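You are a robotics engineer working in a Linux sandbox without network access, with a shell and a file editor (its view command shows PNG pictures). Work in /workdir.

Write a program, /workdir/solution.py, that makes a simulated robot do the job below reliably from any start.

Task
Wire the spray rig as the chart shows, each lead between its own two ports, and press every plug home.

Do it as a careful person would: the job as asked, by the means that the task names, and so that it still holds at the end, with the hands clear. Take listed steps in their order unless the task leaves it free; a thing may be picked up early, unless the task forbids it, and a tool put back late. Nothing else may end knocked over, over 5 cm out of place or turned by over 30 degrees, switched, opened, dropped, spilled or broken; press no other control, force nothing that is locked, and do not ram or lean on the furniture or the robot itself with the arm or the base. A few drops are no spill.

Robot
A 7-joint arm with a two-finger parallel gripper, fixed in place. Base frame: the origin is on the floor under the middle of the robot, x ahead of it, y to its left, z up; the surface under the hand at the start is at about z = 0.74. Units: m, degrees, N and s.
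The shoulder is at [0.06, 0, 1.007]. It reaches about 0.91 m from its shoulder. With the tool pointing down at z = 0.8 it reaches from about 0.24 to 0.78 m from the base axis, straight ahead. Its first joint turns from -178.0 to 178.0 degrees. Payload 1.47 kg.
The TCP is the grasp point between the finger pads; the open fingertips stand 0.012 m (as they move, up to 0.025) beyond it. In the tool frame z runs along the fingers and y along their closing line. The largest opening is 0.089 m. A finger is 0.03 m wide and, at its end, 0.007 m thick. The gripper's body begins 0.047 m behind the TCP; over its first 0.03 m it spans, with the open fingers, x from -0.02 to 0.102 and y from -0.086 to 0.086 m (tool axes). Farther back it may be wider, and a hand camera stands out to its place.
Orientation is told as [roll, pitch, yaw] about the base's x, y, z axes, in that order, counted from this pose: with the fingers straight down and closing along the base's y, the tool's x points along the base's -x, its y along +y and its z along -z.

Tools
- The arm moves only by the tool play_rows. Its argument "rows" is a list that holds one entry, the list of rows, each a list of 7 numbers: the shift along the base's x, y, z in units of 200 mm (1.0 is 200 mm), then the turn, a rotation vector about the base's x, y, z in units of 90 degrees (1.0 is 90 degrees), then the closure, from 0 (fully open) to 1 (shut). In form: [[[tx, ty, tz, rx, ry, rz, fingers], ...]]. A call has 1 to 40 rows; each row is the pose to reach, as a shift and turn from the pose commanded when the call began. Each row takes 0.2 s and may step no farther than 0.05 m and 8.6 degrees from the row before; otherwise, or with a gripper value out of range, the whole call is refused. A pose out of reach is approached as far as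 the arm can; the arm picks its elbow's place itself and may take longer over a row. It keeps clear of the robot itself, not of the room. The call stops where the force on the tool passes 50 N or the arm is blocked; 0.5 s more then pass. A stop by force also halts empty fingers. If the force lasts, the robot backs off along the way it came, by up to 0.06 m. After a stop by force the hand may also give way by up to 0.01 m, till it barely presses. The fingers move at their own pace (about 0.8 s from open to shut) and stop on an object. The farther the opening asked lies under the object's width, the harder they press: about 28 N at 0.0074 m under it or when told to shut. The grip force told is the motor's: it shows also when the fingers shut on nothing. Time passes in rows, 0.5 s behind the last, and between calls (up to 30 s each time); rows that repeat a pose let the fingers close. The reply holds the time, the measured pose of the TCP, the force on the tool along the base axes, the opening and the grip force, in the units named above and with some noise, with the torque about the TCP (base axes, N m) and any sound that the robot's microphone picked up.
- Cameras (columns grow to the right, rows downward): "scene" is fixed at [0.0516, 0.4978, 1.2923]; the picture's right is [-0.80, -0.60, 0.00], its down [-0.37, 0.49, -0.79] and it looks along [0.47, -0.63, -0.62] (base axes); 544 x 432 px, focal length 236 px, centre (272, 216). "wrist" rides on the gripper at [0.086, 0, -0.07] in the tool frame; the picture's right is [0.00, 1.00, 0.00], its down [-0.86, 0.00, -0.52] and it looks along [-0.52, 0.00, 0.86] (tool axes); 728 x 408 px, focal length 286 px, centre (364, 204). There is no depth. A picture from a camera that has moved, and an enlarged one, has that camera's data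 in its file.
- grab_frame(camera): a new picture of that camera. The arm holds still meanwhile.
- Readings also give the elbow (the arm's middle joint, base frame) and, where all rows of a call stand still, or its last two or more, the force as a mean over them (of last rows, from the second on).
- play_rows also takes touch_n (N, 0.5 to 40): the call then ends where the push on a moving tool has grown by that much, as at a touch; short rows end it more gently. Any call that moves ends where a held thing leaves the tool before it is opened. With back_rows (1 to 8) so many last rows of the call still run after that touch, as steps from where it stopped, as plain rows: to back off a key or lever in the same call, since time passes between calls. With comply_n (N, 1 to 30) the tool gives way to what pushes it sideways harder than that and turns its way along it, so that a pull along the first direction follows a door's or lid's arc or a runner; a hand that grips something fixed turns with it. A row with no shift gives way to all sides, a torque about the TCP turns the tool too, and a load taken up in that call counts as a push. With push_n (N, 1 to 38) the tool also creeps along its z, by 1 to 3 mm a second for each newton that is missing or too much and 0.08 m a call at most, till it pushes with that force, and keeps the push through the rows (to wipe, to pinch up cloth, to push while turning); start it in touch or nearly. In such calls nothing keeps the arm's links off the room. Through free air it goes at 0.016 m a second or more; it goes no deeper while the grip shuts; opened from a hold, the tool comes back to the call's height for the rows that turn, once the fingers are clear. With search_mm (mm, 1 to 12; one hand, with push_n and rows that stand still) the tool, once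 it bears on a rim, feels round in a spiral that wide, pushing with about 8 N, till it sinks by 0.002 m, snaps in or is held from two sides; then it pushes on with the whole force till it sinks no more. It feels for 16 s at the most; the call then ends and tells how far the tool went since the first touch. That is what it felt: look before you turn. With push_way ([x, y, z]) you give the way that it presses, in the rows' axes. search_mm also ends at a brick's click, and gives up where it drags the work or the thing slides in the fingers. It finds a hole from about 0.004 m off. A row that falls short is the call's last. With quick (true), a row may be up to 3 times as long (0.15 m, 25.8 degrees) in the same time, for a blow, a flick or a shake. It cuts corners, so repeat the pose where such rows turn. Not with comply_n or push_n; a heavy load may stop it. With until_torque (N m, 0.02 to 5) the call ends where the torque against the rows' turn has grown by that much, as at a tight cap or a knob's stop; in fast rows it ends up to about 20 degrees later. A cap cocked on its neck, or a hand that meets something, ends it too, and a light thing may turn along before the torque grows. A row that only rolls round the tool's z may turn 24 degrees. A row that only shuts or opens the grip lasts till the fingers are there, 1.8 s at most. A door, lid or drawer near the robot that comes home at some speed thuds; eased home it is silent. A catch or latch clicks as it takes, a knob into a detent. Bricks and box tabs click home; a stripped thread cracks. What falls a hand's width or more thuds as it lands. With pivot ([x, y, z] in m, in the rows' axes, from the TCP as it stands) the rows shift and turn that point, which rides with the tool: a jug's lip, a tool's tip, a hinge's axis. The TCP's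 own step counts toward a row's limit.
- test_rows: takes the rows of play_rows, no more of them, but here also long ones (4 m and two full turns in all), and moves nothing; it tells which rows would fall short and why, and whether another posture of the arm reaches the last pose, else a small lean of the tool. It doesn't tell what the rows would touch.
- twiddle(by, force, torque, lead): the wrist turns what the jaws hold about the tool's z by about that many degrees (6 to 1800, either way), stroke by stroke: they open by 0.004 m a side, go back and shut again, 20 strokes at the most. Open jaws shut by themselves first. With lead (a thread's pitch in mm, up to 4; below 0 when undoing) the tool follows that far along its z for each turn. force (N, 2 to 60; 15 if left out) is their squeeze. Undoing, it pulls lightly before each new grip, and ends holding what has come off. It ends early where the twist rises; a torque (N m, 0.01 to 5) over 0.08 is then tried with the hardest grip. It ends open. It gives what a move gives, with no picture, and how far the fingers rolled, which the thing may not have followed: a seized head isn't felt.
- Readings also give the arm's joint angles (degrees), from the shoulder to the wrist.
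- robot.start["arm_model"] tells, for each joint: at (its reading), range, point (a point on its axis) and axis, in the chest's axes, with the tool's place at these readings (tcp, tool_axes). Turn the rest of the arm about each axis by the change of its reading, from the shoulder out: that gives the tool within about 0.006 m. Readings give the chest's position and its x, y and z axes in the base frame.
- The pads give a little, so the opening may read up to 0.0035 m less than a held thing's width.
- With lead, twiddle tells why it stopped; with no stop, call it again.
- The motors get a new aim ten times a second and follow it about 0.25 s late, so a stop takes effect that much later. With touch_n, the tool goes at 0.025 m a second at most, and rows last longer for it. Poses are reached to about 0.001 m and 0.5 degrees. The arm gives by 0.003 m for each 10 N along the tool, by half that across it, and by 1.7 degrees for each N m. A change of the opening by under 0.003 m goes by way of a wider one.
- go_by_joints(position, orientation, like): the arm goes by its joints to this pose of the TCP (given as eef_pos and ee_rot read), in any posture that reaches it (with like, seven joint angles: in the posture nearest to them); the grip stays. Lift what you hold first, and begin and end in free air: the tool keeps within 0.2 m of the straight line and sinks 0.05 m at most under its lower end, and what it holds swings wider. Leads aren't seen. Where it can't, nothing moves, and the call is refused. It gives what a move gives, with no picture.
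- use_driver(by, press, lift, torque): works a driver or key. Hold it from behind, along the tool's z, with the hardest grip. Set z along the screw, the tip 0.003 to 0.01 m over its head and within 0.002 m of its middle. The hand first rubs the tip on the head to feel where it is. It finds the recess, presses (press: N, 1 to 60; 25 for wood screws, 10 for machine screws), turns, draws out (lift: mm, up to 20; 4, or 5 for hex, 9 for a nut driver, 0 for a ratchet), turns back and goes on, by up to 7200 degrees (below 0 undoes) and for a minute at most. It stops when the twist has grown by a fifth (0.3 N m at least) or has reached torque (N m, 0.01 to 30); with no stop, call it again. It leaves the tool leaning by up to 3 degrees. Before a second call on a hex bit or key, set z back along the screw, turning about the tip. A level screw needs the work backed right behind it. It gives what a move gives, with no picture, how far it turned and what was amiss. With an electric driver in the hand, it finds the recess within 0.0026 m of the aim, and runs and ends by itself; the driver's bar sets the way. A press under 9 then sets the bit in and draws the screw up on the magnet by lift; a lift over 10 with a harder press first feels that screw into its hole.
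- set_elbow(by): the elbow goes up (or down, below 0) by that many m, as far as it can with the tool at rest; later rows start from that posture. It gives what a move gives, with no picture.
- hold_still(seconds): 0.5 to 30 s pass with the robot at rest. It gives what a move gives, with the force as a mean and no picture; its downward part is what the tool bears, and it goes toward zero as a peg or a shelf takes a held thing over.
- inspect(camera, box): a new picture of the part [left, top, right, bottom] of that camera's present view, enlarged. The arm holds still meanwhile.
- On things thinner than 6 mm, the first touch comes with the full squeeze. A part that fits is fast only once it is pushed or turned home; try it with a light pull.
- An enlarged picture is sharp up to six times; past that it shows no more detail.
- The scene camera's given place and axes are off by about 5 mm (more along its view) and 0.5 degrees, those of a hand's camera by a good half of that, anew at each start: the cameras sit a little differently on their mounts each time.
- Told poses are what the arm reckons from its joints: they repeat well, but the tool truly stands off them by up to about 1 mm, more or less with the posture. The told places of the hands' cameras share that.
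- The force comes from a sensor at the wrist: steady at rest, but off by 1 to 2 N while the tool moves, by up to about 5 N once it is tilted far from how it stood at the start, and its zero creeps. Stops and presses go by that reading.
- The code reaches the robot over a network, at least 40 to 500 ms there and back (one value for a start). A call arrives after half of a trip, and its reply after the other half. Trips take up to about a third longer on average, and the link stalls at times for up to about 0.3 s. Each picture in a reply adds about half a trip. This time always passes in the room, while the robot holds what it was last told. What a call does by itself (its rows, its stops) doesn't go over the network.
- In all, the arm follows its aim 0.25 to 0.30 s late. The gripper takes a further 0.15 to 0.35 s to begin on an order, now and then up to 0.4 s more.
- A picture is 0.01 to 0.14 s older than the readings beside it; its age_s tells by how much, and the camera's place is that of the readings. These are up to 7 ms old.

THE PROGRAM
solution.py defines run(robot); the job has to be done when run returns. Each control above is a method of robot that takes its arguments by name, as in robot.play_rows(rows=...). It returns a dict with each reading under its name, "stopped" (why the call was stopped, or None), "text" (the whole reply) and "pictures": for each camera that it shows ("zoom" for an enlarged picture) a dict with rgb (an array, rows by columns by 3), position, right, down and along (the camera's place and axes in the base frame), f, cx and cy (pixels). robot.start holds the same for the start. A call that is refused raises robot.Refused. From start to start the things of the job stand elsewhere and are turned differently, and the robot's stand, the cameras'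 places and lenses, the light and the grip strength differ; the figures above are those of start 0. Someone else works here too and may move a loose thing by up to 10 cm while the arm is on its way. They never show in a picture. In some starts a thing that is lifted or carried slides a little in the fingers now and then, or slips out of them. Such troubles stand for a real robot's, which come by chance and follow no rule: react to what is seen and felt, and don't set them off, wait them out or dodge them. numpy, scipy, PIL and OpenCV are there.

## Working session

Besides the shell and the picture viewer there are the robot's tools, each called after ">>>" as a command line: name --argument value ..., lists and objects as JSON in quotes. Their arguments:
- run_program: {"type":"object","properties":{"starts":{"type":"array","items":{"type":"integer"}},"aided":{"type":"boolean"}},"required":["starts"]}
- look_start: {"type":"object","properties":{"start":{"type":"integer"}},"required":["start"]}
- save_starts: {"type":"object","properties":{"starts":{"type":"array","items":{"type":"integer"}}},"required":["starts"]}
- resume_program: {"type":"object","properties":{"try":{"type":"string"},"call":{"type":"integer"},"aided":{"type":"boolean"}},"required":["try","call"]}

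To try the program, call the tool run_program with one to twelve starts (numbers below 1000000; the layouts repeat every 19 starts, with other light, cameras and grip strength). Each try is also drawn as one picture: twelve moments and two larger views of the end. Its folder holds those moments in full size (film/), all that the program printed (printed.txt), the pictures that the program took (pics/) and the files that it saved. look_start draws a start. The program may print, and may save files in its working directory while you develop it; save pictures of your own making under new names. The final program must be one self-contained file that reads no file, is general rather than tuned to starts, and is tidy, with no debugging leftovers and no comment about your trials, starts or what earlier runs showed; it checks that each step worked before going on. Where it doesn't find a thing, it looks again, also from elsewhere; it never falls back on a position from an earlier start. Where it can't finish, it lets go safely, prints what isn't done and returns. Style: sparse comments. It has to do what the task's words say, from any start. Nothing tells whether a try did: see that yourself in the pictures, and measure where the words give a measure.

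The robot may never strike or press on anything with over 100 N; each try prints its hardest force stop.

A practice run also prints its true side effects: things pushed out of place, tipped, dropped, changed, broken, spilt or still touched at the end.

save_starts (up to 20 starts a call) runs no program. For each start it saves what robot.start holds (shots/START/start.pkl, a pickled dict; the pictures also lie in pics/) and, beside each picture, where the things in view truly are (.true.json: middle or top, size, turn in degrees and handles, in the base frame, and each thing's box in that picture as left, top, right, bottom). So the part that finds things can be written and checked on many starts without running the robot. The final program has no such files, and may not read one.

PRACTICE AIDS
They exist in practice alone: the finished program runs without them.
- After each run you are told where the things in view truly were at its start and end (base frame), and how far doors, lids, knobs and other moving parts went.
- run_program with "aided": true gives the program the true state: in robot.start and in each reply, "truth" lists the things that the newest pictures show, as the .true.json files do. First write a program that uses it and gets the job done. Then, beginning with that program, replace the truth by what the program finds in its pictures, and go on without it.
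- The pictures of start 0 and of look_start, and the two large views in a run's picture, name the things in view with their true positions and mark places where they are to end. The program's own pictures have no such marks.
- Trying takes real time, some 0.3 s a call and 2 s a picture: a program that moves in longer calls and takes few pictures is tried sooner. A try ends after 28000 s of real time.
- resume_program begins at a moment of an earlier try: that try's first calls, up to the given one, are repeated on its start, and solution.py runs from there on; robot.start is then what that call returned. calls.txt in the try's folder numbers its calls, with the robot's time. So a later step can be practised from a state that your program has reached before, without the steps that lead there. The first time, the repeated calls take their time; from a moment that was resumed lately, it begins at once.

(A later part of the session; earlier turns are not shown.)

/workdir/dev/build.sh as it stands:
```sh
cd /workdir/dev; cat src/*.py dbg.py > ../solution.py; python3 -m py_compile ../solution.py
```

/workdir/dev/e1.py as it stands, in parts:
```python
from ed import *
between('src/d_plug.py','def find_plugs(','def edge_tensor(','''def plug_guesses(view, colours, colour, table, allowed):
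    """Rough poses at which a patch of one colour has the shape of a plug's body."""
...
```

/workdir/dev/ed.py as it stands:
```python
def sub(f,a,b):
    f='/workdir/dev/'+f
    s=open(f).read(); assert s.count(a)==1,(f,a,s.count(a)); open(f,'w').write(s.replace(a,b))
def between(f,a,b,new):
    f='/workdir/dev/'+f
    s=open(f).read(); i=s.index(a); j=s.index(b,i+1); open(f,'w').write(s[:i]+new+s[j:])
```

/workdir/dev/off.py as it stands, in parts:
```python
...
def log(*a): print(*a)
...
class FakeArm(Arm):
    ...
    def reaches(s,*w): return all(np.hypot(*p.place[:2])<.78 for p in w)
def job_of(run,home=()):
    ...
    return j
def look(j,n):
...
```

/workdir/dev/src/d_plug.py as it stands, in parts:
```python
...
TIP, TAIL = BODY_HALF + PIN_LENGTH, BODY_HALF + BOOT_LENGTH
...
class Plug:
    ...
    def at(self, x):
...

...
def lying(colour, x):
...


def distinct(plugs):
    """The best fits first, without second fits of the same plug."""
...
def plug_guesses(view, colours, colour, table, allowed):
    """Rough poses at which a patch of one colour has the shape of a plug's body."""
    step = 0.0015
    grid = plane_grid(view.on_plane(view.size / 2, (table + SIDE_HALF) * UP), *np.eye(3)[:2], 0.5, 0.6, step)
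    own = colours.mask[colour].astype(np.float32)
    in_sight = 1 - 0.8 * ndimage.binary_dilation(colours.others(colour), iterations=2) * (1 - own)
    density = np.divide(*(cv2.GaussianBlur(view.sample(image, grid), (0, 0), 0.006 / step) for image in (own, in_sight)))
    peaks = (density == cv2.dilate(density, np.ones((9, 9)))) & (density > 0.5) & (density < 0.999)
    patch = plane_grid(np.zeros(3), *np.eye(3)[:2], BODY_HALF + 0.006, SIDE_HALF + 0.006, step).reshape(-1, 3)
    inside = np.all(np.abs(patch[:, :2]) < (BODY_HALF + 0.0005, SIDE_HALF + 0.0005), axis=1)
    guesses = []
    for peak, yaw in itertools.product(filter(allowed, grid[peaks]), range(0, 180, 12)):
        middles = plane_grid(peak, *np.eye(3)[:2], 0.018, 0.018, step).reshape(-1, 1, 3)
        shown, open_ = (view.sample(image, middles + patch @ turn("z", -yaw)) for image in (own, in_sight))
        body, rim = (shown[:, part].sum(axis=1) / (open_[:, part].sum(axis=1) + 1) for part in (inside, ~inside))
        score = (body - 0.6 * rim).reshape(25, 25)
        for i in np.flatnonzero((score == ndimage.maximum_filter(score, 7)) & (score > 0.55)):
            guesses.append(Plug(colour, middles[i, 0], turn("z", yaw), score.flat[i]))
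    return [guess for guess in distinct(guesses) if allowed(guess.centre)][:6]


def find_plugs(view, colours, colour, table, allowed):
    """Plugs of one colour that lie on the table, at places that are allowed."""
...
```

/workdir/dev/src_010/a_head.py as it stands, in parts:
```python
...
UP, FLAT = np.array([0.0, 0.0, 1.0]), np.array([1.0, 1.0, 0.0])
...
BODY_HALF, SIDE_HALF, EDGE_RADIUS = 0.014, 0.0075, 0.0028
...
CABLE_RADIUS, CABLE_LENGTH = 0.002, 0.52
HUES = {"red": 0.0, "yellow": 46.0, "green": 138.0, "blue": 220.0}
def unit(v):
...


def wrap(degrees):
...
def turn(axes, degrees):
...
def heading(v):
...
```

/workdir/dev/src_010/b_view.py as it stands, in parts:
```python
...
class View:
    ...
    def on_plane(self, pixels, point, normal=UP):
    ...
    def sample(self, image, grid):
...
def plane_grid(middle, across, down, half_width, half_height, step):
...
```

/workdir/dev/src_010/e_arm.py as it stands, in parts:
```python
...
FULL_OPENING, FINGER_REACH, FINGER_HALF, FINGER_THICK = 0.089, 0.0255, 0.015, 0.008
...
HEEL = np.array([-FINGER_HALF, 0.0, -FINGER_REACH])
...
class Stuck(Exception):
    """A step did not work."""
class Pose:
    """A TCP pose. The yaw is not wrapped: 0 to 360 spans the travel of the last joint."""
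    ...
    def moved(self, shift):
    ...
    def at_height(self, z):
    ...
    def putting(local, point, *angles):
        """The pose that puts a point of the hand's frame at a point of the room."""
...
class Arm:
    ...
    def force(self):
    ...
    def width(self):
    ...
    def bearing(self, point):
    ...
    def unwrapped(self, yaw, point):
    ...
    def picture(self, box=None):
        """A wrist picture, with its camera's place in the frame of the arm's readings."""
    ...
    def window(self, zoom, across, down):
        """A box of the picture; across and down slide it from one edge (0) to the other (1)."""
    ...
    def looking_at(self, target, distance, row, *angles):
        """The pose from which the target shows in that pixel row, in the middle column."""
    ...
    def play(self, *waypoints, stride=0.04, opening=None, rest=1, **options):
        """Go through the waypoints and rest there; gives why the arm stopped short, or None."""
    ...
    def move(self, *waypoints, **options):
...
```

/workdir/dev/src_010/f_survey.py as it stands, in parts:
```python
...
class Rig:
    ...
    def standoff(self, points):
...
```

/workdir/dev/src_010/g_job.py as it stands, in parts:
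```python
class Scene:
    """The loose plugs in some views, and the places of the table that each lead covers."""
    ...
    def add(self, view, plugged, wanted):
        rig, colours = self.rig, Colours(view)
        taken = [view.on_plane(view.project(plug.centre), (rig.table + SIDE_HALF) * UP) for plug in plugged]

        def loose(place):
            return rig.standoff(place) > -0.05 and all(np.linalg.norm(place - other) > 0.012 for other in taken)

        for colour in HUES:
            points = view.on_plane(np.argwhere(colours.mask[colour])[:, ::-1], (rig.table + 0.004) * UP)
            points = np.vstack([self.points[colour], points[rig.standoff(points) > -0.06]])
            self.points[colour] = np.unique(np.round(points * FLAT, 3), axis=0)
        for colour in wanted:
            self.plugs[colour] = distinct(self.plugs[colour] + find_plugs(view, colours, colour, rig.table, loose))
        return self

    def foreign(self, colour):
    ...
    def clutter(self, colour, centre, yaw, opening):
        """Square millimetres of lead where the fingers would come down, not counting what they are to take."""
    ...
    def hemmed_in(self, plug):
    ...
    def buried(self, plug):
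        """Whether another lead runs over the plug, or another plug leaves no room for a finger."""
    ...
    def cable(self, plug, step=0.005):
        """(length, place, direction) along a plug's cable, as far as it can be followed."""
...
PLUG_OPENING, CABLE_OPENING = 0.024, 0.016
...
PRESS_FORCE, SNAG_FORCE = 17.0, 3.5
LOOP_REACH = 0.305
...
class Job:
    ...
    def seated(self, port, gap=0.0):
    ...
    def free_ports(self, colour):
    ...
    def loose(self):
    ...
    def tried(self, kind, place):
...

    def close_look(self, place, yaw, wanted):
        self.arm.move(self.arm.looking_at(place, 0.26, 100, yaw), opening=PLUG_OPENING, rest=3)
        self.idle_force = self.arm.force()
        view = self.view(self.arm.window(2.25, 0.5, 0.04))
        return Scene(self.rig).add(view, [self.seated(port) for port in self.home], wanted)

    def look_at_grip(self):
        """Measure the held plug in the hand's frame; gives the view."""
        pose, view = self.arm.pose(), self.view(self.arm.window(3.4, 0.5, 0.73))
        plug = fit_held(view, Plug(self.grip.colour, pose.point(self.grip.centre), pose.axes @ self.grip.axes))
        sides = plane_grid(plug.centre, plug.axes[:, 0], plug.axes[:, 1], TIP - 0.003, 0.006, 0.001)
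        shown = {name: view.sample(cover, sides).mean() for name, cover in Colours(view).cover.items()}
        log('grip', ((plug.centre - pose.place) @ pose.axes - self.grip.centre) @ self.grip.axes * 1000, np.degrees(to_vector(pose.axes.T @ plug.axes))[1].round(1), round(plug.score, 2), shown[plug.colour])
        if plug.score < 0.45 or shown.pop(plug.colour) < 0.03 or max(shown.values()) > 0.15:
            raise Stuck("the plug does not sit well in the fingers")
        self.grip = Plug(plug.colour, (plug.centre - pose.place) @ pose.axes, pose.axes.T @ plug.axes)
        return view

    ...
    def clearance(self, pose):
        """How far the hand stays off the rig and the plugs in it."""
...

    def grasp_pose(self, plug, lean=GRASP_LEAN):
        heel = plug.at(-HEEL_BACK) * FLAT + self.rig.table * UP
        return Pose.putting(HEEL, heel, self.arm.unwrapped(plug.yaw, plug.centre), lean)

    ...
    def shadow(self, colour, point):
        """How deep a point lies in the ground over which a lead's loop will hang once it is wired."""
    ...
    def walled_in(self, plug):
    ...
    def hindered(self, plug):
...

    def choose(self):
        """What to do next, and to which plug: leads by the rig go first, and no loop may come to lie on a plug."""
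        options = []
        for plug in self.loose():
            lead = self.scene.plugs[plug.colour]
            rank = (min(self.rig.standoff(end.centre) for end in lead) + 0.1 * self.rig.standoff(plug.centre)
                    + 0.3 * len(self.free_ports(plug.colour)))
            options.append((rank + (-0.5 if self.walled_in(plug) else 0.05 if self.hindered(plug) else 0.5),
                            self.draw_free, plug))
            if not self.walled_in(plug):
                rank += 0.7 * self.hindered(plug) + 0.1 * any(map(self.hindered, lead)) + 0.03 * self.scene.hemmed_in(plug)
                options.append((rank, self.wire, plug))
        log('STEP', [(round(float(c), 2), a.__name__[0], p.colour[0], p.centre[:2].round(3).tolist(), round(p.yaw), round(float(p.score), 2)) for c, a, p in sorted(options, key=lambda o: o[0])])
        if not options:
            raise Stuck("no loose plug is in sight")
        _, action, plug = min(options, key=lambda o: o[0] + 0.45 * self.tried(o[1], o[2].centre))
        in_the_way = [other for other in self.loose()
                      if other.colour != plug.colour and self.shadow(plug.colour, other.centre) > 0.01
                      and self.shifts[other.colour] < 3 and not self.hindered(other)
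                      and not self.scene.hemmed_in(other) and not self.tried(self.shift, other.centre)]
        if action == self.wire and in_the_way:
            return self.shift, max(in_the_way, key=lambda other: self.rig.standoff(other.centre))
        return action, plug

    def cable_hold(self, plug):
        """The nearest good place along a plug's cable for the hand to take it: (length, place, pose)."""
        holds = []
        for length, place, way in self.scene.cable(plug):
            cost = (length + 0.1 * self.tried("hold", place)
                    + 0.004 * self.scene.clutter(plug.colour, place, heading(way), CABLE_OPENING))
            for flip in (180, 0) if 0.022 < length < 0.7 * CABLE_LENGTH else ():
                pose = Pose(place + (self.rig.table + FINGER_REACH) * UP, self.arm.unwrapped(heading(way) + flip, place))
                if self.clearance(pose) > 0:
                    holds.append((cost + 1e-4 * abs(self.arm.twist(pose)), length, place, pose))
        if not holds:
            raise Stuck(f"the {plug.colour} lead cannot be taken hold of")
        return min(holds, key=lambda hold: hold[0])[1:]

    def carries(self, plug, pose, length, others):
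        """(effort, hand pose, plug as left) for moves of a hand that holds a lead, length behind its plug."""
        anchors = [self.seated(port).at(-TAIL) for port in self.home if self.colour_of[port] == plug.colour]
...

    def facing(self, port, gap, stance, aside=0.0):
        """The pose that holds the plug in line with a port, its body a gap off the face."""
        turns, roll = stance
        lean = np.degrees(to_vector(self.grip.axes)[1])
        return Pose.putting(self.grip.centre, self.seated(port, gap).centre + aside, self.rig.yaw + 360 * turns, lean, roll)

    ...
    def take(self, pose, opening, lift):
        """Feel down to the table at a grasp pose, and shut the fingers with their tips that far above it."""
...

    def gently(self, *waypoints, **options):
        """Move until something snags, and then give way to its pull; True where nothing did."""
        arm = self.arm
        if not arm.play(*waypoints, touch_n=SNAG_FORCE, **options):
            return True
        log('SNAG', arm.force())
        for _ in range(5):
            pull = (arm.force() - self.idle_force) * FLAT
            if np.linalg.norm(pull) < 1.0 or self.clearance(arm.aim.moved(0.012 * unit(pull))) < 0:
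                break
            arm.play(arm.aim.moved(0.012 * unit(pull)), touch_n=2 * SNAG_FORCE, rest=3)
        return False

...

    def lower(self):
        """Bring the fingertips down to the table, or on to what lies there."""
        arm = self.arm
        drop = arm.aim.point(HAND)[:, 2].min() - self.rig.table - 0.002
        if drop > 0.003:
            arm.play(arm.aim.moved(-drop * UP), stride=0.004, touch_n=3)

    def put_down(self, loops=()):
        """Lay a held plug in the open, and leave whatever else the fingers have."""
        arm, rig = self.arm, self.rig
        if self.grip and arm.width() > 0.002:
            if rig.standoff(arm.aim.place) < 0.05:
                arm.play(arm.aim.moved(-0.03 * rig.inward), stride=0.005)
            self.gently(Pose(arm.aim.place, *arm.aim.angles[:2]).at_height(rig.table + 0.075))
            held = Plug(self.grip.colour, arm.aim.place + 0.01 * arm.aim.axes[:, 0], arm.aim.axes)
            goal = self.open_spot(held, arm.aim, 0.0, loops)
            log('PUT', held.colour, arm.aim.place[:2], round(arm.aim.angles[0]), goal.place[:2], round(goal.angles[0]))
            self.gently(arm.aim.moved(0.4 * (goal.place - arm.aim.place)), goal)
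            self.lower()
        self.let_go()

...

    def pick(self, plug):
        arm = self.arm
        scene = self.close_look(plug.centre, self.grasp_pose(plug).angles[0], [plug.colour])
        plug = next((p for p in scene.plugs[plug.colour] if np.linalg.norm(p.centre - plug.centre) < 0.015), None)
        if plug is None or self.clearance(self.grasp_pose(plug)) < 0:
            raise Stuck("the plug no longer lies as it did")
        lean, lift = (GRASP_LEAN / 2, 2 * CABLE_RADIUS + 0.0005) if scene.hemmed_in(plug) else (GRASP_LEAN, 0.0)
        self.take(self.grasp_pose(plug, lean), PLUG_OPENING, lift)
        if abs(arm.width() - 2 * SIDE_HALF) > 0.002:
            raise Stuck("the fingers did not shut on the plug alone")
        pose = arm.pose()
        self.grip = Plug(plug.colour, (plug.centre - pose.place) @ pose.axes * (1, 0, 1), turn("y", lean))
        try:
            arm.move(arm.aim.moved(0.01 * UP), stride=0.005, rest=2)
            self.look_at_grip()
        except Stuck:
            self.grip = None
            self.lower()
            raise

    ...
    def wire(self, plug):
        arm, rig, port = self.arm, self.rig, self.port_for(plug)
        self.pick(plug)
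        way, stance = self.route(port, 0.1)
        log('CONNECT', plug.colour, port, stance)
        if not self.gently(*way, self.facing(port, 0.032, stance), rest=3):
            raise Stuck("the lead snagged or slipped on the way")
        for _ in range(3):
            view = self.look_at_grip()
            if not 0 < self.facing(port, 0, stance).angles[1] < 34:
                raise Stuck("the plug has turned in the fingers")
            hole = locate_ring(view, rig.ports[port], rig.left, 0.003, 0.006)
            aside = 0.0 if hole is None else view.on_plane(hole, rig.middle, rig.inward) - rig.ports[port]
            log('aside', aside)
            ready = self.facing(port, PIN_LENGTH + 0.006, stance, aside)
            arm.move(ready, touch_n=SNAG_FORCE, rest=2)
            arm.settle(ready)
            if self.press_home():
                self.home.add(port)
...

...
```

```bash
cd /workdir/dev; cat > e2.py <<'EOF'
from ed import *
sub('src/d_plug.py','''    density = np.divide(*(cv2.GaussianBlur(view.sample(image, grid), (0, 0), 0.006 / step) for image in (own, in_sight)))
    peaks = (density == cv2.dilate(density, np.ones((9, 9)))) & (density > 0.5) & (density < 0.999)
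''','''    shown, seen = (cv2.GaussianBlur(view.sample(image, grid), (0, 0), 0.006 / step) for image in (own, in_sight))
    density = shown / np.maximum(seen, 0.2)
    peaks = (density == cv2.dilate(density, np.ones((9, 9)))) & (density > 0.5) & (density < 0.999)
''')
sub('src/d_plug.py','shown, open_ = (view','shown, seen = (view')
sub('src/d_plug.py','(open_[:, part]','(seen[:, part]')
G='src/g_job.py'
sub(G,'''            points = np.vstack([self.points[colour], points[rig.standoff(points) > -0.06]])
            self.points[colour] = np.unique(np.round(points * FLAT, 3), axis=0)
        for colour in wanted:
            self.plugs[colour] = distinct(self.plugs[colour] + find_plugs(view, colours, colour, rig.table, loose))
        return self
''','''            mirrored = np.abs((points @ rig.left)[:, None] - rig.ports @ rig.left).min(axis=1) < 0.038
            points = np.vstack([self.points[colour], points[rig.standoff(points) > np.where(mirrored, -0.002, -0.06)]])
            self.points[colour] = np.unique(np.round(points * FLAT, 3), axis=0)
        for colour in wanted:
            found = distinct(self.plugs[colour] + find_plugs(view, colours, colour, rig.table, loose))
            self.plugs[colour] = [self.right_way_round(plug) for plug in found]
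        return self

    def right_way_round(self, plug):
        turned = Plug(plug.colour, plug.centre, plug.axes * (-1, -1, 1), plug.score)
        return turned if len(self.cable(plug)) < 3 and len(self.cable(turned)) > 6 else plug
''')
between(G,'    def close_look(','    def look_at_grip(','''    def close_look(self, place, yaw, wanted):
        arm = self.arm
        poses = [arm.looking_at(place, 0.26, 100, yaw, *tilt) for tilt in ((0, 0), (20, 0), (0, 18), (0, -18), (-15, 0))]
        arm.move(self.reachable(poses), opening=PLUG_OPENING, rest=3)
        self.idle_force = arm.force()
        view = self.view(arm.window(2.25, 0.5, 0.04))
        return Scene(self.rig).add(view, [self.seated(port) for port in self.home], wanted)

''')
sub(G,'''    def grasp_pose(self''','''    def reachable(self, poses):
        for pose in poses:
            if self.arm.reaches(pose):
                return pose
        raise Stuck("the place is out of reach")

    def grasp_pose(self''')
between(G,'    def choose(','    def facing(','''    def choose(self):
        """What to do next, and to which plug: leads by the rig go first, and no loop may come to lie on a plug."""
        options = []
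        for plug in self.loose():
            lead = self.scene.plugs[plug.colour]
            rank = (min(self.rig.standoff(end.centre) for end in lead) + 0.4 * self.rig.standoff(plug.centre)
                    + 0.3 * len(self.free_ports(plug.colour)))
            options.append((rank + (-1.5 if self.walled_in(plug) else 0.05 if self.hindered(plug) else 0.5),
                            self.draw_free, plug))
            if not self.walled_in(plug):
                rank += 0.7 * self.hindered(plug) + 0.1 * any(map(self.hindered, lead))
                options.append((rank + 0.015 * self.scene.hemmed_in(plug), self.wire, plug))
        log('STEP', [(round(float(c), 2), a.__name__[0], p.colour[0], p.centre[:2].round(3).tolist(), round(p.yaw), round(float(p.score), 2)) for c, a, p in sorted(options, key=lambda o: o[0])])
        if not options:
            raise Stuck("no loose plug is in sight")
        _, action, plug = min(options, key=lambda o: o[0] + 0.45 * self.tried(o[1], o[2].centre))
        in_the_way = [other for other in self.loose()
                      if other.colour != plug.colour and self.shadow(plug.colour, other.centre) > 0.01
                      and self.shifts[other.colour] < 3 and not self.tried(self.shift, other.centre)]
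        if action == self.wire and in_the_way:
            return self.shift, max(in_the_way, key=lambda other: self.rig.standoff(other.centre))
        return action, plug

    def cable_holds(self, plug):
        """(cost, length, place, pose): the best hold on each stretch of a plug's cable."""
        stretches = {}
        for length, place, way in self.scene.cable(plug):
            cost = (0.7 * length + 0.15 * self.tried("hold", place) + 3 * max(np.linalg.norm(place) - 0.72, 0)
                    + 0.01 * self.scene.clutter(plug.colour, place, heading(way), CABLE_OPENING))
            for sign, (lean, heel_back) in itertools.product((-1, 1), ((0, FINGER_HALF), (12, 0.004))):
                pose = Pose.putting(HEEL, place - sign * heel_back * way + self.rig.table * UP,
                                    self.arm.unwrapped(heading(sign * way), place), lean)
                twist = abs(self.arm.twist(pose))
                if 0.022 < length < 0.7 * CABLE_LENGTH and twist < 168 and self.clearance(pose) > 0:
                    stretches.setdefault(length // 0.05, []).append((cost + 0.004 * lean + 1e-4 * twist, length, place, pose))
        return [min(holds, key=lambda hold: hold[0]) for holds in stretches.values()]

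    def carries(self, plug, pose, length, toll):
        """(effort, hand pose, plug as left) for moves of a hand that holds a lead, length behind its plug."""
        anchors = [self.seated(port).at(-TAIL) for port in self.home if self.colour_of[port] == plug.colour]
        rod, stiff = (plug.centre - pose.place) * FLAT, length < 0.05
        for direction in range(0, 360, 15):
            way, trailing, crossed = turn("z", direction)[:, 0], rod, 0
            for distance in np.arange(0.02, 0.33, 0.02) if stiff or way @ unit(rod) < 0.3 else ():
                place = pose.place + distance * way
                crossed += toll(place * FLAT) + 0.04 * max(-way @ plug.axes[:, 0] - 0.3, 0) * stiff
                trailing = unit(trailing - 0.02 * way) * min(np.linalg.norm(trailing - 0.02 * way), length + TAIL)
                if not 0.3 < np.hypot(*place[:2]) < 0.72 or place[0] < 0.25 or any(
                        np.linalg.norm(place - anchor) > CABLE_LENGTH - length - 0.08 for anchor in anchors):
                    continue
                for swing in (0, -40, 40, -90, 90) if stiff else (0,):
                    end = turn("z", swing) @ rod if stiff else trailing
                    left = lying(plug.colour, [*(place + end) * FLAT, np.radians(plug.yaw + heading(end) - heading(rod))])
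                    effort = abs(distance - 0.05) + 0.0006 * abs(swing) + crossed
                    yield effort, Pose(place, *pose.angles + (swing, 0, 0)), left

    def open_spots(self, plug, pose, length, standoff):
        """(cost, hand pose), the best first, to leave a plug in the open and at least that far from the rig."""
        arm, rig, scene = self.arm, self.rig, self.scene
        twins = [other for other in scene.plugs[plug.colour] if other is not self.target]
        twin_points = [[other.at(x) * FLAT for x in np.linspace(-TAIL, TIP, 7)]
                       + [place for _, place, _ in scene.cable(other)[:30]] for other in twins]
        others = cKDTree(np.vstack([scene.foreign(plug.colour), rig.ports * FLAT, *twin_points]))
        loops = [colour for colour in HUES if not self.free_ports(colour)]
        wired = cKDTree(np.vstack([rig.ports * FLAT] + [scene.points[colour] for colour in loops]))
        if standoff and any(rig.standoff(other.centre) < rig.standoff(plug.centre) for other in twins):
            standoff += 0.05

        def toll(place):
            return 0.01 * (others.query(place)[0] < 0.015) + 0.15 * (wired.query(place)[0] < 0.02)

        spots = []
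        for effort, goal, left in self.carries(plug, pose, length, toll):
            if abs(arm.twist(goal)) < 165 and self.clearance(goal) > 0.01:
                under = max(0, standoff - rig.standoff(left.centre), *(self.shadow(c, left.centre) for c in loops))
                cramped = (max(0.045 - others.query(left.centre)[0], 0) + under
                           + 2 * max(0.035 - self.clearance(self.grasp_pose(left)), 0)
                           + 0.01 * (abs(wrap(left.yaw - arm.bearing(left.centre))) < 25))
                spots.append((effort + 8 * cramped, goal))
        return sorted(spots, key=lambda spot: spot[0])[:12]

''')
between(G,'    def gently(','    def lower(','''    def give_way(self):
        """Follow a sideways pull on the hand until it is slack."""
        arm = self.arm
        for _ in range(5):
            pull = (arm.force() - self.idle_force) * FLAT
            if np.linalg.norm(pull) < 1.3 or self.clearance(arm.aim.moved(0.015 * unit(pull))) < 0:
                return
            log('GIVE', pull)
            arm.play(arm.aim.moved(0.015 * unit(pull)), touch_n=2 * SNAG_FORCE, rest=3)

    def gently(self, *waypoints):
        """Move until something snags; True where nothing did."""
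        if not self.arm.play(*waypoints, touch_n=SNAG_FORCE, rest=3):
            return True
        self.arm.play(rest=3)
        log('SNAG', self.arm.force())
        self.give_way()
        return False

    def let_go(self):
        arm = self.arm
        if arm.opening == 0:
            arm.play(opening=max(CABLE_OPENING, arm.width() + 0.009), rest=2)
        self.grip = None
        for _ in range(5):
            if arm.aim.place[2] < self.rig.table + 0.13:
                self.give_way()
                self.gently(arm.aim.moved(0.06 * arm.aim.axes[:, 2]))

''')
between(G,'    def put_down(','    def pick(','''    def put_down(self, standoff=0.0):
        """Lay a held plug in the open, and leave whatever else the fingers have."""
        arm, rig = self.arm, self.rig
        if self.grip and arm.width() > 0.002:
            if rig.standoff(arm.aim.place) < 0.05:
                arm.play(arm.aim.moved(-0.03 * rig.inward), stride=0.005)
            self.gently(Pose(arm.aim.place, *arm.aim.angles[:2]).at_height(rig.table + 0.075))
            held = Plug(self.grip.colour, arm.aim.place + 0.01 * arm.aim.axes[:, 0], arm.aim.axes)
            goal = next((goal for _, goal in self.open_spots(held, arm.aim, 0.0, standoff) if arm.reaches(goal)), arm.aim)
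            log('PUT', held.colour, arm.aim.place[:2], round(arm.aim.angles[0]), goal.place[:2], round(goal.angles[0]))
            self.gently(arm.aim.moved(0.4 * (goal.place - arm.aim.place)), goal)
            self.lower()
        self.let_go()

    def shift(self, plug):
        """Lay a plug beyond the reach of the other leads' loops."""
        self.shifts[plug.colour] += 1
        if self.hindered(plug) or self.scene.hemmed_in(plug):
            self.draw_free(plug, LOOP_REACH)
        else:
            self.pick(plug)
            self.put_down(LOOP_REACH)

    def draw_free(self, plug, standoff=0.0):
        """Take a plug by its cable, slide it from under what lies on it and bring it out into the open."""
        arm = self.arm
        plans = [(cost + effort, place, pose, goal) for cost, length, place, pose in self.cable_holds(plug)
                 for effort, goal in self.open_spots(plug, pose, length, standoff)[::4]]
        for _, place, pose, goal in sorted(plans, key=lambda plan: plan[0]):
            if arm.reaches(pose, goal):
                break
        else:
            raise Stuck(f"the {plug.colour} lead cannot be taken hold of")
        self.attempts.append(("hold", place))
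        log('DRAW', plug.colour, place[:2], pose.angles[:2].round(), goal.place[:2], round(goal.angles[0]))
        offsets = self.close_look(place + self.rig.table * UP, pose.angles[0], []).points[plug.colour] - place
        offsets = offsets[np.linalg.norm(offsets, axis=1) < 0.011]
        if len(offsets) < 20:
            raise Stuck("the cable is no longer where it was")
        self.take(pose.moved(np.median(offsets @ pose.axes[:, 1]) * pose.axes[:, 1]), CABLE_OPENING, 0.0)
        if not 0.001 < arm.width() < 0.006:
            raise Stuck("the fingers did not shut on the cable alone")
        back = arm.aim.moved(0.04 * unit((place - plug.centre) * FLAT) + 0.008 * UP)
        if not self.scene.buried(plug) or self.clearance(back) < 0:
            back = arm.aim
        lifted = back.moved(0.035 * UP)
        self.gently(back, lifted, lifted.moved(0.4 * (goal.place - back.place)), goal.moved(0.035 * UP))
        log('pic', self.arm.picture() is None)
        self.lower()
        self.let_go()

''')
sub(G,'self.facing(port, 0.032, stance), rest=3):','self.facing(port, 0.032, stance)):')
EOF
python3 e2.py; cat > t10.py <<'EOF'
from off import *
class Done(Exception): pass
for run,n,home in (('010_start15',20,()),('010_start7',20,()),('010_start7',38,()),('010_start7',57,()),('010_start7',236,(0,3,2,6,5)),('010_start9',20,()),('010_start9',211,(0,3,1,4,2)),('010_start9',165,(0,3,1,4))):
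    j=job_of(run,home); t=time.time(); look(j,n); t1=time.time()
    import off; off.log=lambda *a:a[0]=='STEP' or print(*a)
    a,j.target=j.choose(); print(run,n,a.__name__,j.target.colour,j.target.centre,round(j.target.yaw),end=' | ')
    def cl(*a): raise Done
    j.close_look=cl
    try: j.draw_free(j.target)
    except Done: pass
    except Stuck as e: print(e)
    print('   ',round(t1-t,1),round(time.time()-t1,1))
EOF
python3 t10.py
```

```text
010_start15 20 draw_free red [ 0.659 -0.137  0.747] -124 | DRAW red [0.636 0.114] [35. 12.] [0.332 0.035] 35
    9.6 0.1
010_start7 20 draw_free red [0.702 0.025 0.748] -116 | DRAW red [0.589 0.146] [136.   0.] [0.357 0.209] 136
    10.3 0.4
010_start7 38 draw_free green [ 0.657 -0.218  0.748] 67 | DRAW green [ 0.618 -0.309] [57.  0.] [ 0.548 -0.43 ] 57
    9.4 0.4
010_start7 57 draw_free green [ 0.636 -0.184  0.748] 62 | DRAW green [ 0.607 -0.252] [80.  0.] [ 0.549 -0.237] 80
    9.5 0.5
010_start7 236 draw_free green [ 0.638 -0.188  0.748] 67 | DRAW green [ 0.599 -0.267] [238.   0.] [ 0.552 -0.441] 238
    3.5 0.5
010_start9 20 draw_free green [ 0.665 -0.181  0.746] 71 | DRAW green [ 0.617 -0.322] [75.  0.] [ 0.447 -0.492] 75
    8.5 0.3
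010_start9 211 shift green [ 0.533 -0.34   0.746] 51 | DRAW green [ 0.501 -0.377] [52.  0.] [ 0.531 -0.325] 52
    3.5 0.8
010_start9 165 draw_free green [ 0.534 -0.361  0.746] 62 | DRAW green [ 0.51  -0.403] [60.  0.] [ 0.57  -0.403] 60
    3.8 0.9
```

```bash
cd /workdir/dev; cat > e3.py <<'EOF'
from ed import *
between('src/d_plug.py','def plug_guesses(','def find_plugs(','''def plug_guesses(view, colours, colour, table, allowed):
    """Rough poses at which a patch of one colour has the shape of a plug's body."""
    step = 0.0015
    own = colours.mask[colour].astype(np.float32)
    in_sight = 1 - 0.8 * ndimage.binary_dilation(colours.others(colour), iterations=2) * (1 - own)

    def share(grid, kernel):
        shown, seen = (cv2.filter2D(view.sample(image, grid), -1, kernel / kernel.sum()) for image in (own, in_sight))
        return shown / np.maximum(seen, 0.2)

    offsets = plane_grid(np.zeros(3), *np.eye(3)[:2], 0.024, 0.024, step)
    table_top = plane_grid(view.on_plane(view.size / 2, (table + SIDE_HALF) * UP), *np.eye(3)[:2], 0.5, 0.6, step)
    density = share(table_top, np.exp(-0.5 * (offsets ** 2).sum(axis=2) / 0.006 ** 2))
    peaks = (density == ndimage.maximum_filter(density, 9)) & (density > 0.5) & (density < 0.999)
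    guesses = []
    for peak, yaw in itertools.product(filter(allowed, table_top[peaks]), range(0, 180, 12)):
        patch = plane_grid(peak, *np.eye(3)[:2], 0.045, 0.045, step)
        outside = (np.abs(offsets @ turn("z", yaw))[..., :2] - (BODY_HALF, SIDE_HALF)).max(axis=2)
        score = share(patch, outside < 0.0005) - 0.6 * share(patch, np.abs(outside - 0.0035) < 0.003)
        best = (score == ndimage.maximum_filter(score, 7)) & (score > 0.55) & (np.abs(patch - peak).max(axis=2) < 0.02)
        guesses += [Plug(colour, middle, turn("z", yaw), value) for middle, value in zip(patch[best], score[best])]
    return [guess for guess in distinct(guesses) if allowed(guess.centre)][:6]


''')
EOF
python3 e3.py; python3 t10.py | tail -6;  python3 t8.py 010; sh build.sh
```

```text
010_start9 20 draw_free green [ 0.665 -0.181  0.746] 71 | DRAW green [ 0.617 -0.322] [75.  0.] [ 0.447 -0.492] 75
    3.0 0.3
010_start9 211 shift green [ 0.533 -0.34   0.746] 51 | DRAW green [ 0.501 -0.377] [52.  0.] [ 0.531 -0.325] 52
    1.5 1.0
010_start9 165 draw_free green [ 0.534 -0.361  0.746] 62 | DRAW green [ 0.51  -0.403] [60.  0.] [ 0.57  -0.403] 60
    1.7 0.9
202 [0.513 0.693 0.779] 0.17525332421064377 8
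```

>>> run_program --starts '[15,7,0,6,13,14,16,17,18]' --aided true

```text
start 15: the program ran to its end; ended at 1029 s after 481 calls; force stops 0; side effects: none; picture: runs/011_start15/film.png
truly, at the start (base frame, m): red lead middle [0.657, 0.009, 0.743]; red plug middle [0.624, -0.11, 0.747], turned 7.0 degrees; red plug middle [0.66, -0.139, 0.747], turned 120.0 degrees; blue lead middle [0.557, -0.329, 0.743]; blue plug middle [0.481, -0.208, 0.747], turned -148.0 degrees; blue plug middle [0.526, -0.189, 0.747], turned -150.0 degrees; yellow lead middle [0.53, 0.05, 0.743]; yellow plug middle [0.509, -0.091, 0.747], turned -25.0 degrees; yellow plug middle [0.557, -0.09, 0.747], turned 20.0 degrees; green lead middle [0.646, -0.447, 0.743]; green plug middle [0.609, -0.32, 0.747], turned -86.0 degrees; green plug middle [0.654, -0.302, 0.747], turned -59.0 degrees
truly, at the end (base frame, m): red lead middle [0.546, 0.025, 0.756]; red plug middle [0.666, 0.16, 0.772], turned -16.0 degrees; red plug middle [0.666, -0.126, 0.772], turned -71.0 degrees; blue lead middle [0.535, -0.07, 0.752]; blue plug middle [0.666, 0.04, 0.772], turned -4.0 degrees; blue plug middle [0.666, -0.174, 0.772], turned 90.0 degrees; yellow lead middle [0.543, -0.208, 0.752]; yellow plug middle [0.666, -0.34, 0.772], turned 90.0 degrees; yellow plug middle [0.666, -0.078, 0.772], turned -116.0 degrees; green lead middle [0.539, -0.324, 0.753]; green plug middle [0.666, -0.222, 0.772], turned -4.0 degrees; green plug middle [0.666, -0.46, 0.772], turned -14.0 degrees; wiring chart middle [0.87, -0.111, 0.918], turned -90.0 degrees
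All plugs are home.

start 7: the program ran to its end; ended at 652 s after 303 calls; force stops 0; side effects: none; picture: runs/011_start7/film.png
truly, at the start (base frame, m): red lead middle [0.625, 0.125, 0.744]; red plug middle [0.635, 0.013, 0.751], turned -8.0 degrees; red plug middle [0.7, 0.021, 0.753], turned -163.0 degrees; blue lead middle [0.521, -0.337, 0.743]; blue plug middle [0.471, -0.203, 0.747], turned 146.0 degrees; blue plug middle [0.518, -0.196, 0.747], turned 128.0 degrees; yellow lead middle [0.604, 0.017, 0.743]; yellow plug middle [0.56, -0.111, 0.747], turned 44.0 degrees; yellow plug middle [0.605, -0.129, 0.747], turned 32.0 degrees; green lead middle [0.582, -0.338, 0.744]; green plug middle [0.616, -0.198, 0.747], turned 73.0 degrees; green plug middle [0.657, -0.219, 0.747], turned -158.0 degrees
truly, at the end (base frame, m): red lead middle [0.565, 0.052, 0.754]; red plug middle [0.666, -0.076, 0.772], turned 97.0 degrees; red plug middle [0.666, 0.21, 0.772], turned 97.0 degrees; blue lead middle [0.535, -0.02, 0.753]; blue plug middle [0.666, 0.09, 0.772], turned 71.0 degrees; blue plug middle [0.666, -0.124, 0.772], turned -84.0 degrees; yellow lead middle [0.543, -0.164, 0.752]; yellow plug middle [0.666, -0.29, 0.772], turned -98.0 degrees; yellow plug middle [0.666, -0.028, 0.772], turned 132.0 degrees; green lead middle [0.539, -0.293, 0.752]; green plug middle [0.666, -0.172, 0.772], turned -21.0 degrees; green plug middle [0.666, -0.41, 0.772], turned -69.0 degrees; wiring chart middle [0.869, -0.155, 0.918], turned -91.0 degrees
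All plugs are home.

start 0: the program ran to its end; ended at 621 s after 283 calls; force stops 0; side effects: none; picture: runs/011_start0/film.png
truly, at the start (base frame, m): red lead middle [0.573, 0.102, 0.743]; red plug middle [0.562, -0.044, 0.747], turned 95.0 degrees; red plug middle [0.608, -0.031, 0.747], turned 105.0 degrees; blue lead middle [0.503, -0.29, 0.744]; blue plug middle [0.45, -0.159, 0.747], turned -69.0 degrees; blue plug middle [0.499, -0.145, 0.747], turned -81.0 degrees; yellow lead middle [0.52, 0.206, 0.743]; yellow plug middle [0.489, 0.067, 0.747], turned -29.0 degrees; yellow plug middle [0.536, 0.064, 0.747], turned 16.0 degrees; green lead middle [0.552, -0.258, 0.744]; green plug middle [0.611, -0.128, 0.747], turned -16.0 degrees; green plug middle [0.649, -0.156, 0.747], turned -21.0 degrees
truly, at the end (base frame, m): red lead middle [0.598, 0.09, 0.759]; red plug middle [0.666, -0.076, 0.772], turned 72.0 degrees; red plug middle [0.666, 0.21, 0.772], turned 103.0 degrees; blue lead middle [0.536, -0.022, 0.752]; blue plug middle [0.666, 0.09, 0.772], turned 114.0 degrees; blue plug middle [0.666, -0.124, 0.772], turned -77.0 degrees; yellow lead middle [0.542, -0.158, 0.755]; yellow plug middle [0.666, -0.29, 0.772], turned 89.0 degrees; yellow plug middle [0.666, -0.028, 0.772], turned 149.0 degrees; green lead middle [0.56, -0.295, 0.753]; green plug middle [0.666, -0.41, 0.772], turned 160.0 degrees; green plug middle [0.666, -0.172, 0.772], turned -61.0 degrees; wiring chart middle [0.879, -0.083, 0.918], turned -91.0 degrees
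All plugs are home.

start 6: the program ran to its end; ended at 740 s after 344 calls; force stops 0; side effects: none; picture: runs/011_start6/film.png
truly, at the start (base frame, m): red lead middle [0.58, 0.056, 0.743]; red plug middle [0.606, -0.088, 0.747], turned -171.0 degrees; red plug middle [0.647, -0.065, 0.747], turned -151.0 degrees; blue lead middle [0.507, -0.295, 0.743]; blue plug middle [0.486, -0.153, 0.747], turned -171.0 degrees; blue plug middle [0.534, -0.154, 0.747], turned -174.0 degrees; yellow lead middle [0.527, 0.132, 0.743]; yellow plug middle [0.462, 0.005, 0.747], turned -88.0 degrees; yellow plug middle [0.508, -0.009, 0.748], turned -108.0 degrees; green lead middle [0.651, -0.33, 0.743]; green plug middle [0.605, -0.205, 0.747], turned 134.0 degrees; green plug middle [0.648, -0.183, 0.747], turned 98.0 degrees
truly, at the end (base frame, m): red lead middle [0.545, 0.014, 0.754]; red plug middle [0.666, -0.126, 0.772], turned 62.0 degrees; red plug middle [0.666, 0.16, 0.772], turned -158.0 degrees; blue lead middle [0.536, -0.071, 0.751]; blue plug middle [0.666, 0.04, 0.772], turned 114.0 degrees; blue plug middle [0.666, -0.174, 0.772], turned 9.0 degrees; yellow lead middle [0.565, -0.209, 0.759]; yellow plug middle [0.666, -0.34, 0.772], turned 44.0 degrees; yellow plug middle [0.666, -0.078, 0.772], turned 116.0 degrees; green lead middle [0.54, -0.329, 0.753]; green plug middle [0.666, -0.222, 0.772], turned 58.0 degrees; green plug middle [0.666, -0.46, 0.772], turned 64.0 degrees; wiring chart middle [0.875, -0.132, 0.918], turned -92.0 degrees
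All plugs are home.

start 13: the program ran to its end; ended at 673 s after 322 calls; force stops 0; side effects: none; picture: runs/011_start13/film.png
truly, at the start (base frame, m): red lead middle [0.636, -0.001, 0.743]; red plug middle [0.576, -0.124, 0.747], turned 38.0 degrees; red plug middle [0.618, -0.147, 0.747], turned 64.0 degrees; blue lead middle [0.461, -0.325, 0.744]; blue plug middle [0.408, -0.193, 0.747], turned 170.0 degrees; blue plug middle [0.455, -0.183, 0.747], turned 177.0 degrees; yellow lead middle [0.461, 0.086, 0.743]; yellow plug middle [0.456, -0.056, 0.747], turned -19.0 degrees; yellow plug middle [0.504, -0.05, 0.747], turned 27.0 degrees; green lead middle [0.545, -0.392, 0.744]; green plug middle [0.589, -0.262, 0.747], turned -94.0 degrees; green plug middle [0.636, -0.277, 0.747], turned 177.0 degrees
truly, at the end (base frame, m): red lead middle [0.546, -0.038, 0.752]; red plug middle [0.666, -0.176, 0.772], turned -106.0 degrees; red plug middle [0.666, 0.11, 0.772], turned -152.0 degrees; blue lead middle [0.553, -0.161, 0.754]; blue plug middle [0.666, -0.01, 0.772], turned 139.0 degrees; blue plug middle [0.666, -0.224, 0.772], turned -26.0 degrees; yellow lead middle [0.542, -0.258, 0.754]; yellow plug middle [0.666, -0.39, 0.772], turned 90.0 degrees; yellow plug middle [0.666, -0.128, 0.772], turned -25.0 degrees; green lead middle [0.541, -0.375, 0.752]; green plug middle [0.666, -0.272, 0.772], turned 21.0 degrees; green plug middle [0.666, -0.51, 0.772], turned -90.0 degrees; wiring chart middle [0.872, -0.17, 0.918], turned -92.0 degrees
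All plugs are home.

start 14: the program ran to its end; ended at 708 s after 303 calls; force stops 0; side effects: none; picture: runs/011_start14/film.png
truly, at the start (base frame, m): red lead middle [0.613, 0.055, 0.743]; red plug middle [0.582, -0.085, 0.747], turned -20.0 degrees; red plug middle [0.63, -0.087, 0.747], turned -31.0 degrees; blue lead middle [0.529, -0.261, 0.743]; blue plug middle [0.434, -0.155, 0.747], turned -140.0 degrees; blue plug middle [0.474, -0.129, 0.747], turned -134.0 degrees; yellow lead middle [0.428, 0.114, 0.743]; yellow plug middle [0.441, -0.028, 0.747], turned -11.0 degrees; yellow plug middle [0.487, -0.016, 0.747], turned 34.0 degrees; green lead middle [0.599, -0.311, 0.744]; green plug middle [0.54, -0.187, 0.747], turned 35.0 degrees; green plug middle [0.584, -0.166, 0.747], turned 97.0 degrees
truly, at the end (base frame, m): red lead middle [0.546, 0.019, 0.752]; red plug middle [0.666, -0.126, 0.772], turned 153.0 degrees; red plug middle [0.666, 0.16, 0.772], turned -139.0 degrees; blue lead middle [0.535, -0.071, 0.753]; blue plug middle [0.666, 0.04, 0.772], turned -125.0 degrees; blue plug middle [0.666, -0.174, 0.772], turned 57.0 degrees; yellow lead middle [0.542, -0.208, 0.754]; yellow plug middle [0.666, -0.34, 0.772], turned 88.0 degrees; yellow plug middle [0.666, -0.078, 0.772], turned -105.0 degrees; green lead middle [0.591, -0.369, 0.76]; green plug middle [0.666, -0.222, 0.772], turned 99.0 degrees; green plug middle [0.664, -0.46, 0.773], turned 160.0 degrees; wiring chart middle [0.876, -0.173, 0.918], turned -91.0 degrees
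All plugs are home.

start 16: the program ran to its end; ended at 653 s after 283 calls; force stops 0; side effects: none; picture: runs/011_start16/film.png
truly, at the start (base frame, m): red lead middle [0.637, 0.055, 0.743]; red plug middle [0.59, -0.08, 0.747], turned -27.0 degrees; red plug middle [0.637, -0.088, 0.747], turned -38.0 degrees; blue lead middle [0.48, -0.269, 0.743]; blue plug middle [0.427, -0.147, 0.747], turned 163.0 degrees; blue plug middle [0.469, -0.123, 0.747], turned 113.0 degrees; yellow lead middle [0.468, 0.125, 0.743]; yellow plug middle [0.447, -0.016, 0.747], turned -25.0 degrees; yellow plug middle [0.495, -0.015, 0.747], turned 20.0 degrees; green lead middle [0.542, -0.346, 0.743]; green plug middle [0.517, -0.206, 0.747], turned -50.0 degrees; green plug middle [0.565, -0.205, 0.747], turned -21.0 degrees; wiring chart middle [0.88, -0.194, 0.918], turned -91.0 degrees
truly, at the end (base frame, m): red lead middle [0.546, 0.018, 0.752]; red plug middle [0.666, -0.126, 0.772], turned 160.0 degrees; red plug middle [0.666, 0.16, 0.772], turned 177.0 degrees; blue lead middle [0.536, -0.06, 0.753]; blue plug middle [0.666, 0.04, 0.772], turned -8.0 degrees; blue plug middle [0.666, -0.174, 0.772], turned -16.0 degrees; yellow lead middle [0.542, -0.208, 0.754]; yellow plug middle [0.666, -0.34, 0.772], turned 89.0 degrees; yellow plug middle [0.666, -0.078, 0.772], turned -67.0 degrees; green lead middle [0.539, -0.342, 0.752]; green plug middle [0.666, -0.222, 0.772], turned 32.0 degrees; green plug middle [0.666, -0.46, 0.772], turned -31.0 degrees; wiring chart middle [0.88, -0.194, 0.918], turned -91.0 degrees
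All plugs are home.

start 17: the program ran to its end; ended at 805 s after 305 calls; force stops 0; side effects: none; picture: runs/011_start17/film.png
truly, at the start (base frame, m): red lead middle [0.581, 0.094, 0.743]; red plug middle [0.629, -0.041, 0.747], turned 12.0 degrees; red plug middle [0.671, -0.018, 0.747], turned 1.0 degrees; blue lead middle [0.499, -0.246, 0.743]; blue plug middle [0.578, -0.13, 0.747], turned 64.0 degrees; blue plug middle [0.615, -0.16, 0.747], turned 50.0 degrees; yellow lead middle [0.487, 0.054, 0.743]; yellow plug middle [0.462, -0.087, 0.747], turned -27.0 degrees; yellow plug middle [0.51, -0.087, 0.747], turned 19.0 degrees; green lead middle [0.547, -0.405, 0.743]; green plug middle [0.526, -0.264, 0.747], turned -166.0 degrees; green plug middle [0.574, -0.265, 0.747], turned -23.0 degrees
truly, at the end (base frame, m): red lead middle [0.545, 0.018, 0.754]; red plug middle [0.666, -0.126, 0.772], turned -103.0 degrees; red plug middle [0.666, 0.16, 0.772], turned -131.0 degrees; blue lead middle [0.537, -0.064, 0.752]; blue plug middle [0.666, 0.04, 0.772], turned 28.0 degrees; blue plug middle [0.666, -0.174, 0.772], turned -30.0 degrees; yellow lead middle [0.542, -0.208, 0.755]; yellow plug middle [0.666, -0.34, 0.772], turned 87.0 degrees; yellow plug middle [0.666, -0.078, 0.772], turned 170.0 degrees; green lead middle [0.54, -0.342, 0.753]; green plug middle [0.666, -0.222, 0.772], turned -85.0 degrees; green plug middle [0.666, -0.46, 0.772], turned -92.0 degrees; wiring chart middle [0.878, -0.121, 0.918], turned -92.0 degrees
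All plugs are home.

start 18: the program ran to its end; ended at 652 s after 289 calls; force stops 0; side effects: none; picture: runs/011_start18/film.png
truly, at the start (base frame, m): red lead middle [0.621, 0.181, 0.743]; red plug middle [0.588, 0.048, 0.747], turned 54.0 degrees; red plug middle [0.634, 0.035, 0.747], turned 76.0 degrees; blue lead middle [0.505, -0.224, 0.743]; blue plug middle [0.504, -0.081, 0.747], turned -179.0 degrees; blue plug middle [0.551, -0.089, 0.747], turned 178.0 degrees; yellow lead middle [0.381, 0.05, 0.743]; yellow plug middle [0.396, -0.091, 0.747], turned -10.0 degrees; yellow plug middle [0.442, -0.078, 0.747], turned 35.0 degrees; green lead middle [0.653, -0.319, 0.743]; green plug middle [0.612, -0.195, 0.747], turned 141.0 degrees; green plug middle [0.654, -0.173, 0.747], turned 92.0 degrees
truly, at the end (base frame, m): red lead middle [0.545, 0.062, 0.752]; red plug middle [0.666, -0.076, 0.772], turned 146.0 degrees; red plug middle [0.666, 0.21, 0.772], turned -148.0 degrees; blue lead middle [0.536, -0.021, 0.753]; blue plug middle [0.666, 0.09, 0.772], turned -122.0 degrees; blue plug middle [0.666, -0.124, 0.772], turned 83.0 degrees; yellow lead middle [0.562, -0.158, 0.756]; yellow plug middle [0.666, -0.028, 0.772], turned -109.0 degrees; yellow plug middle [0.666, -0.29, 0.772], turned 90.0 degrees; green lead middle [0.542, -0.277, 0.752]; green plug middle [0.666, -0.172, 0.772], turned 64.0 degrees; green plug middle [0.666, -0.41, 0.772], turned 15.0 degrees; wiring chart middle [0.866, -0.033, 0.918], turned -89.0 degrees
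All plugs are home.
```

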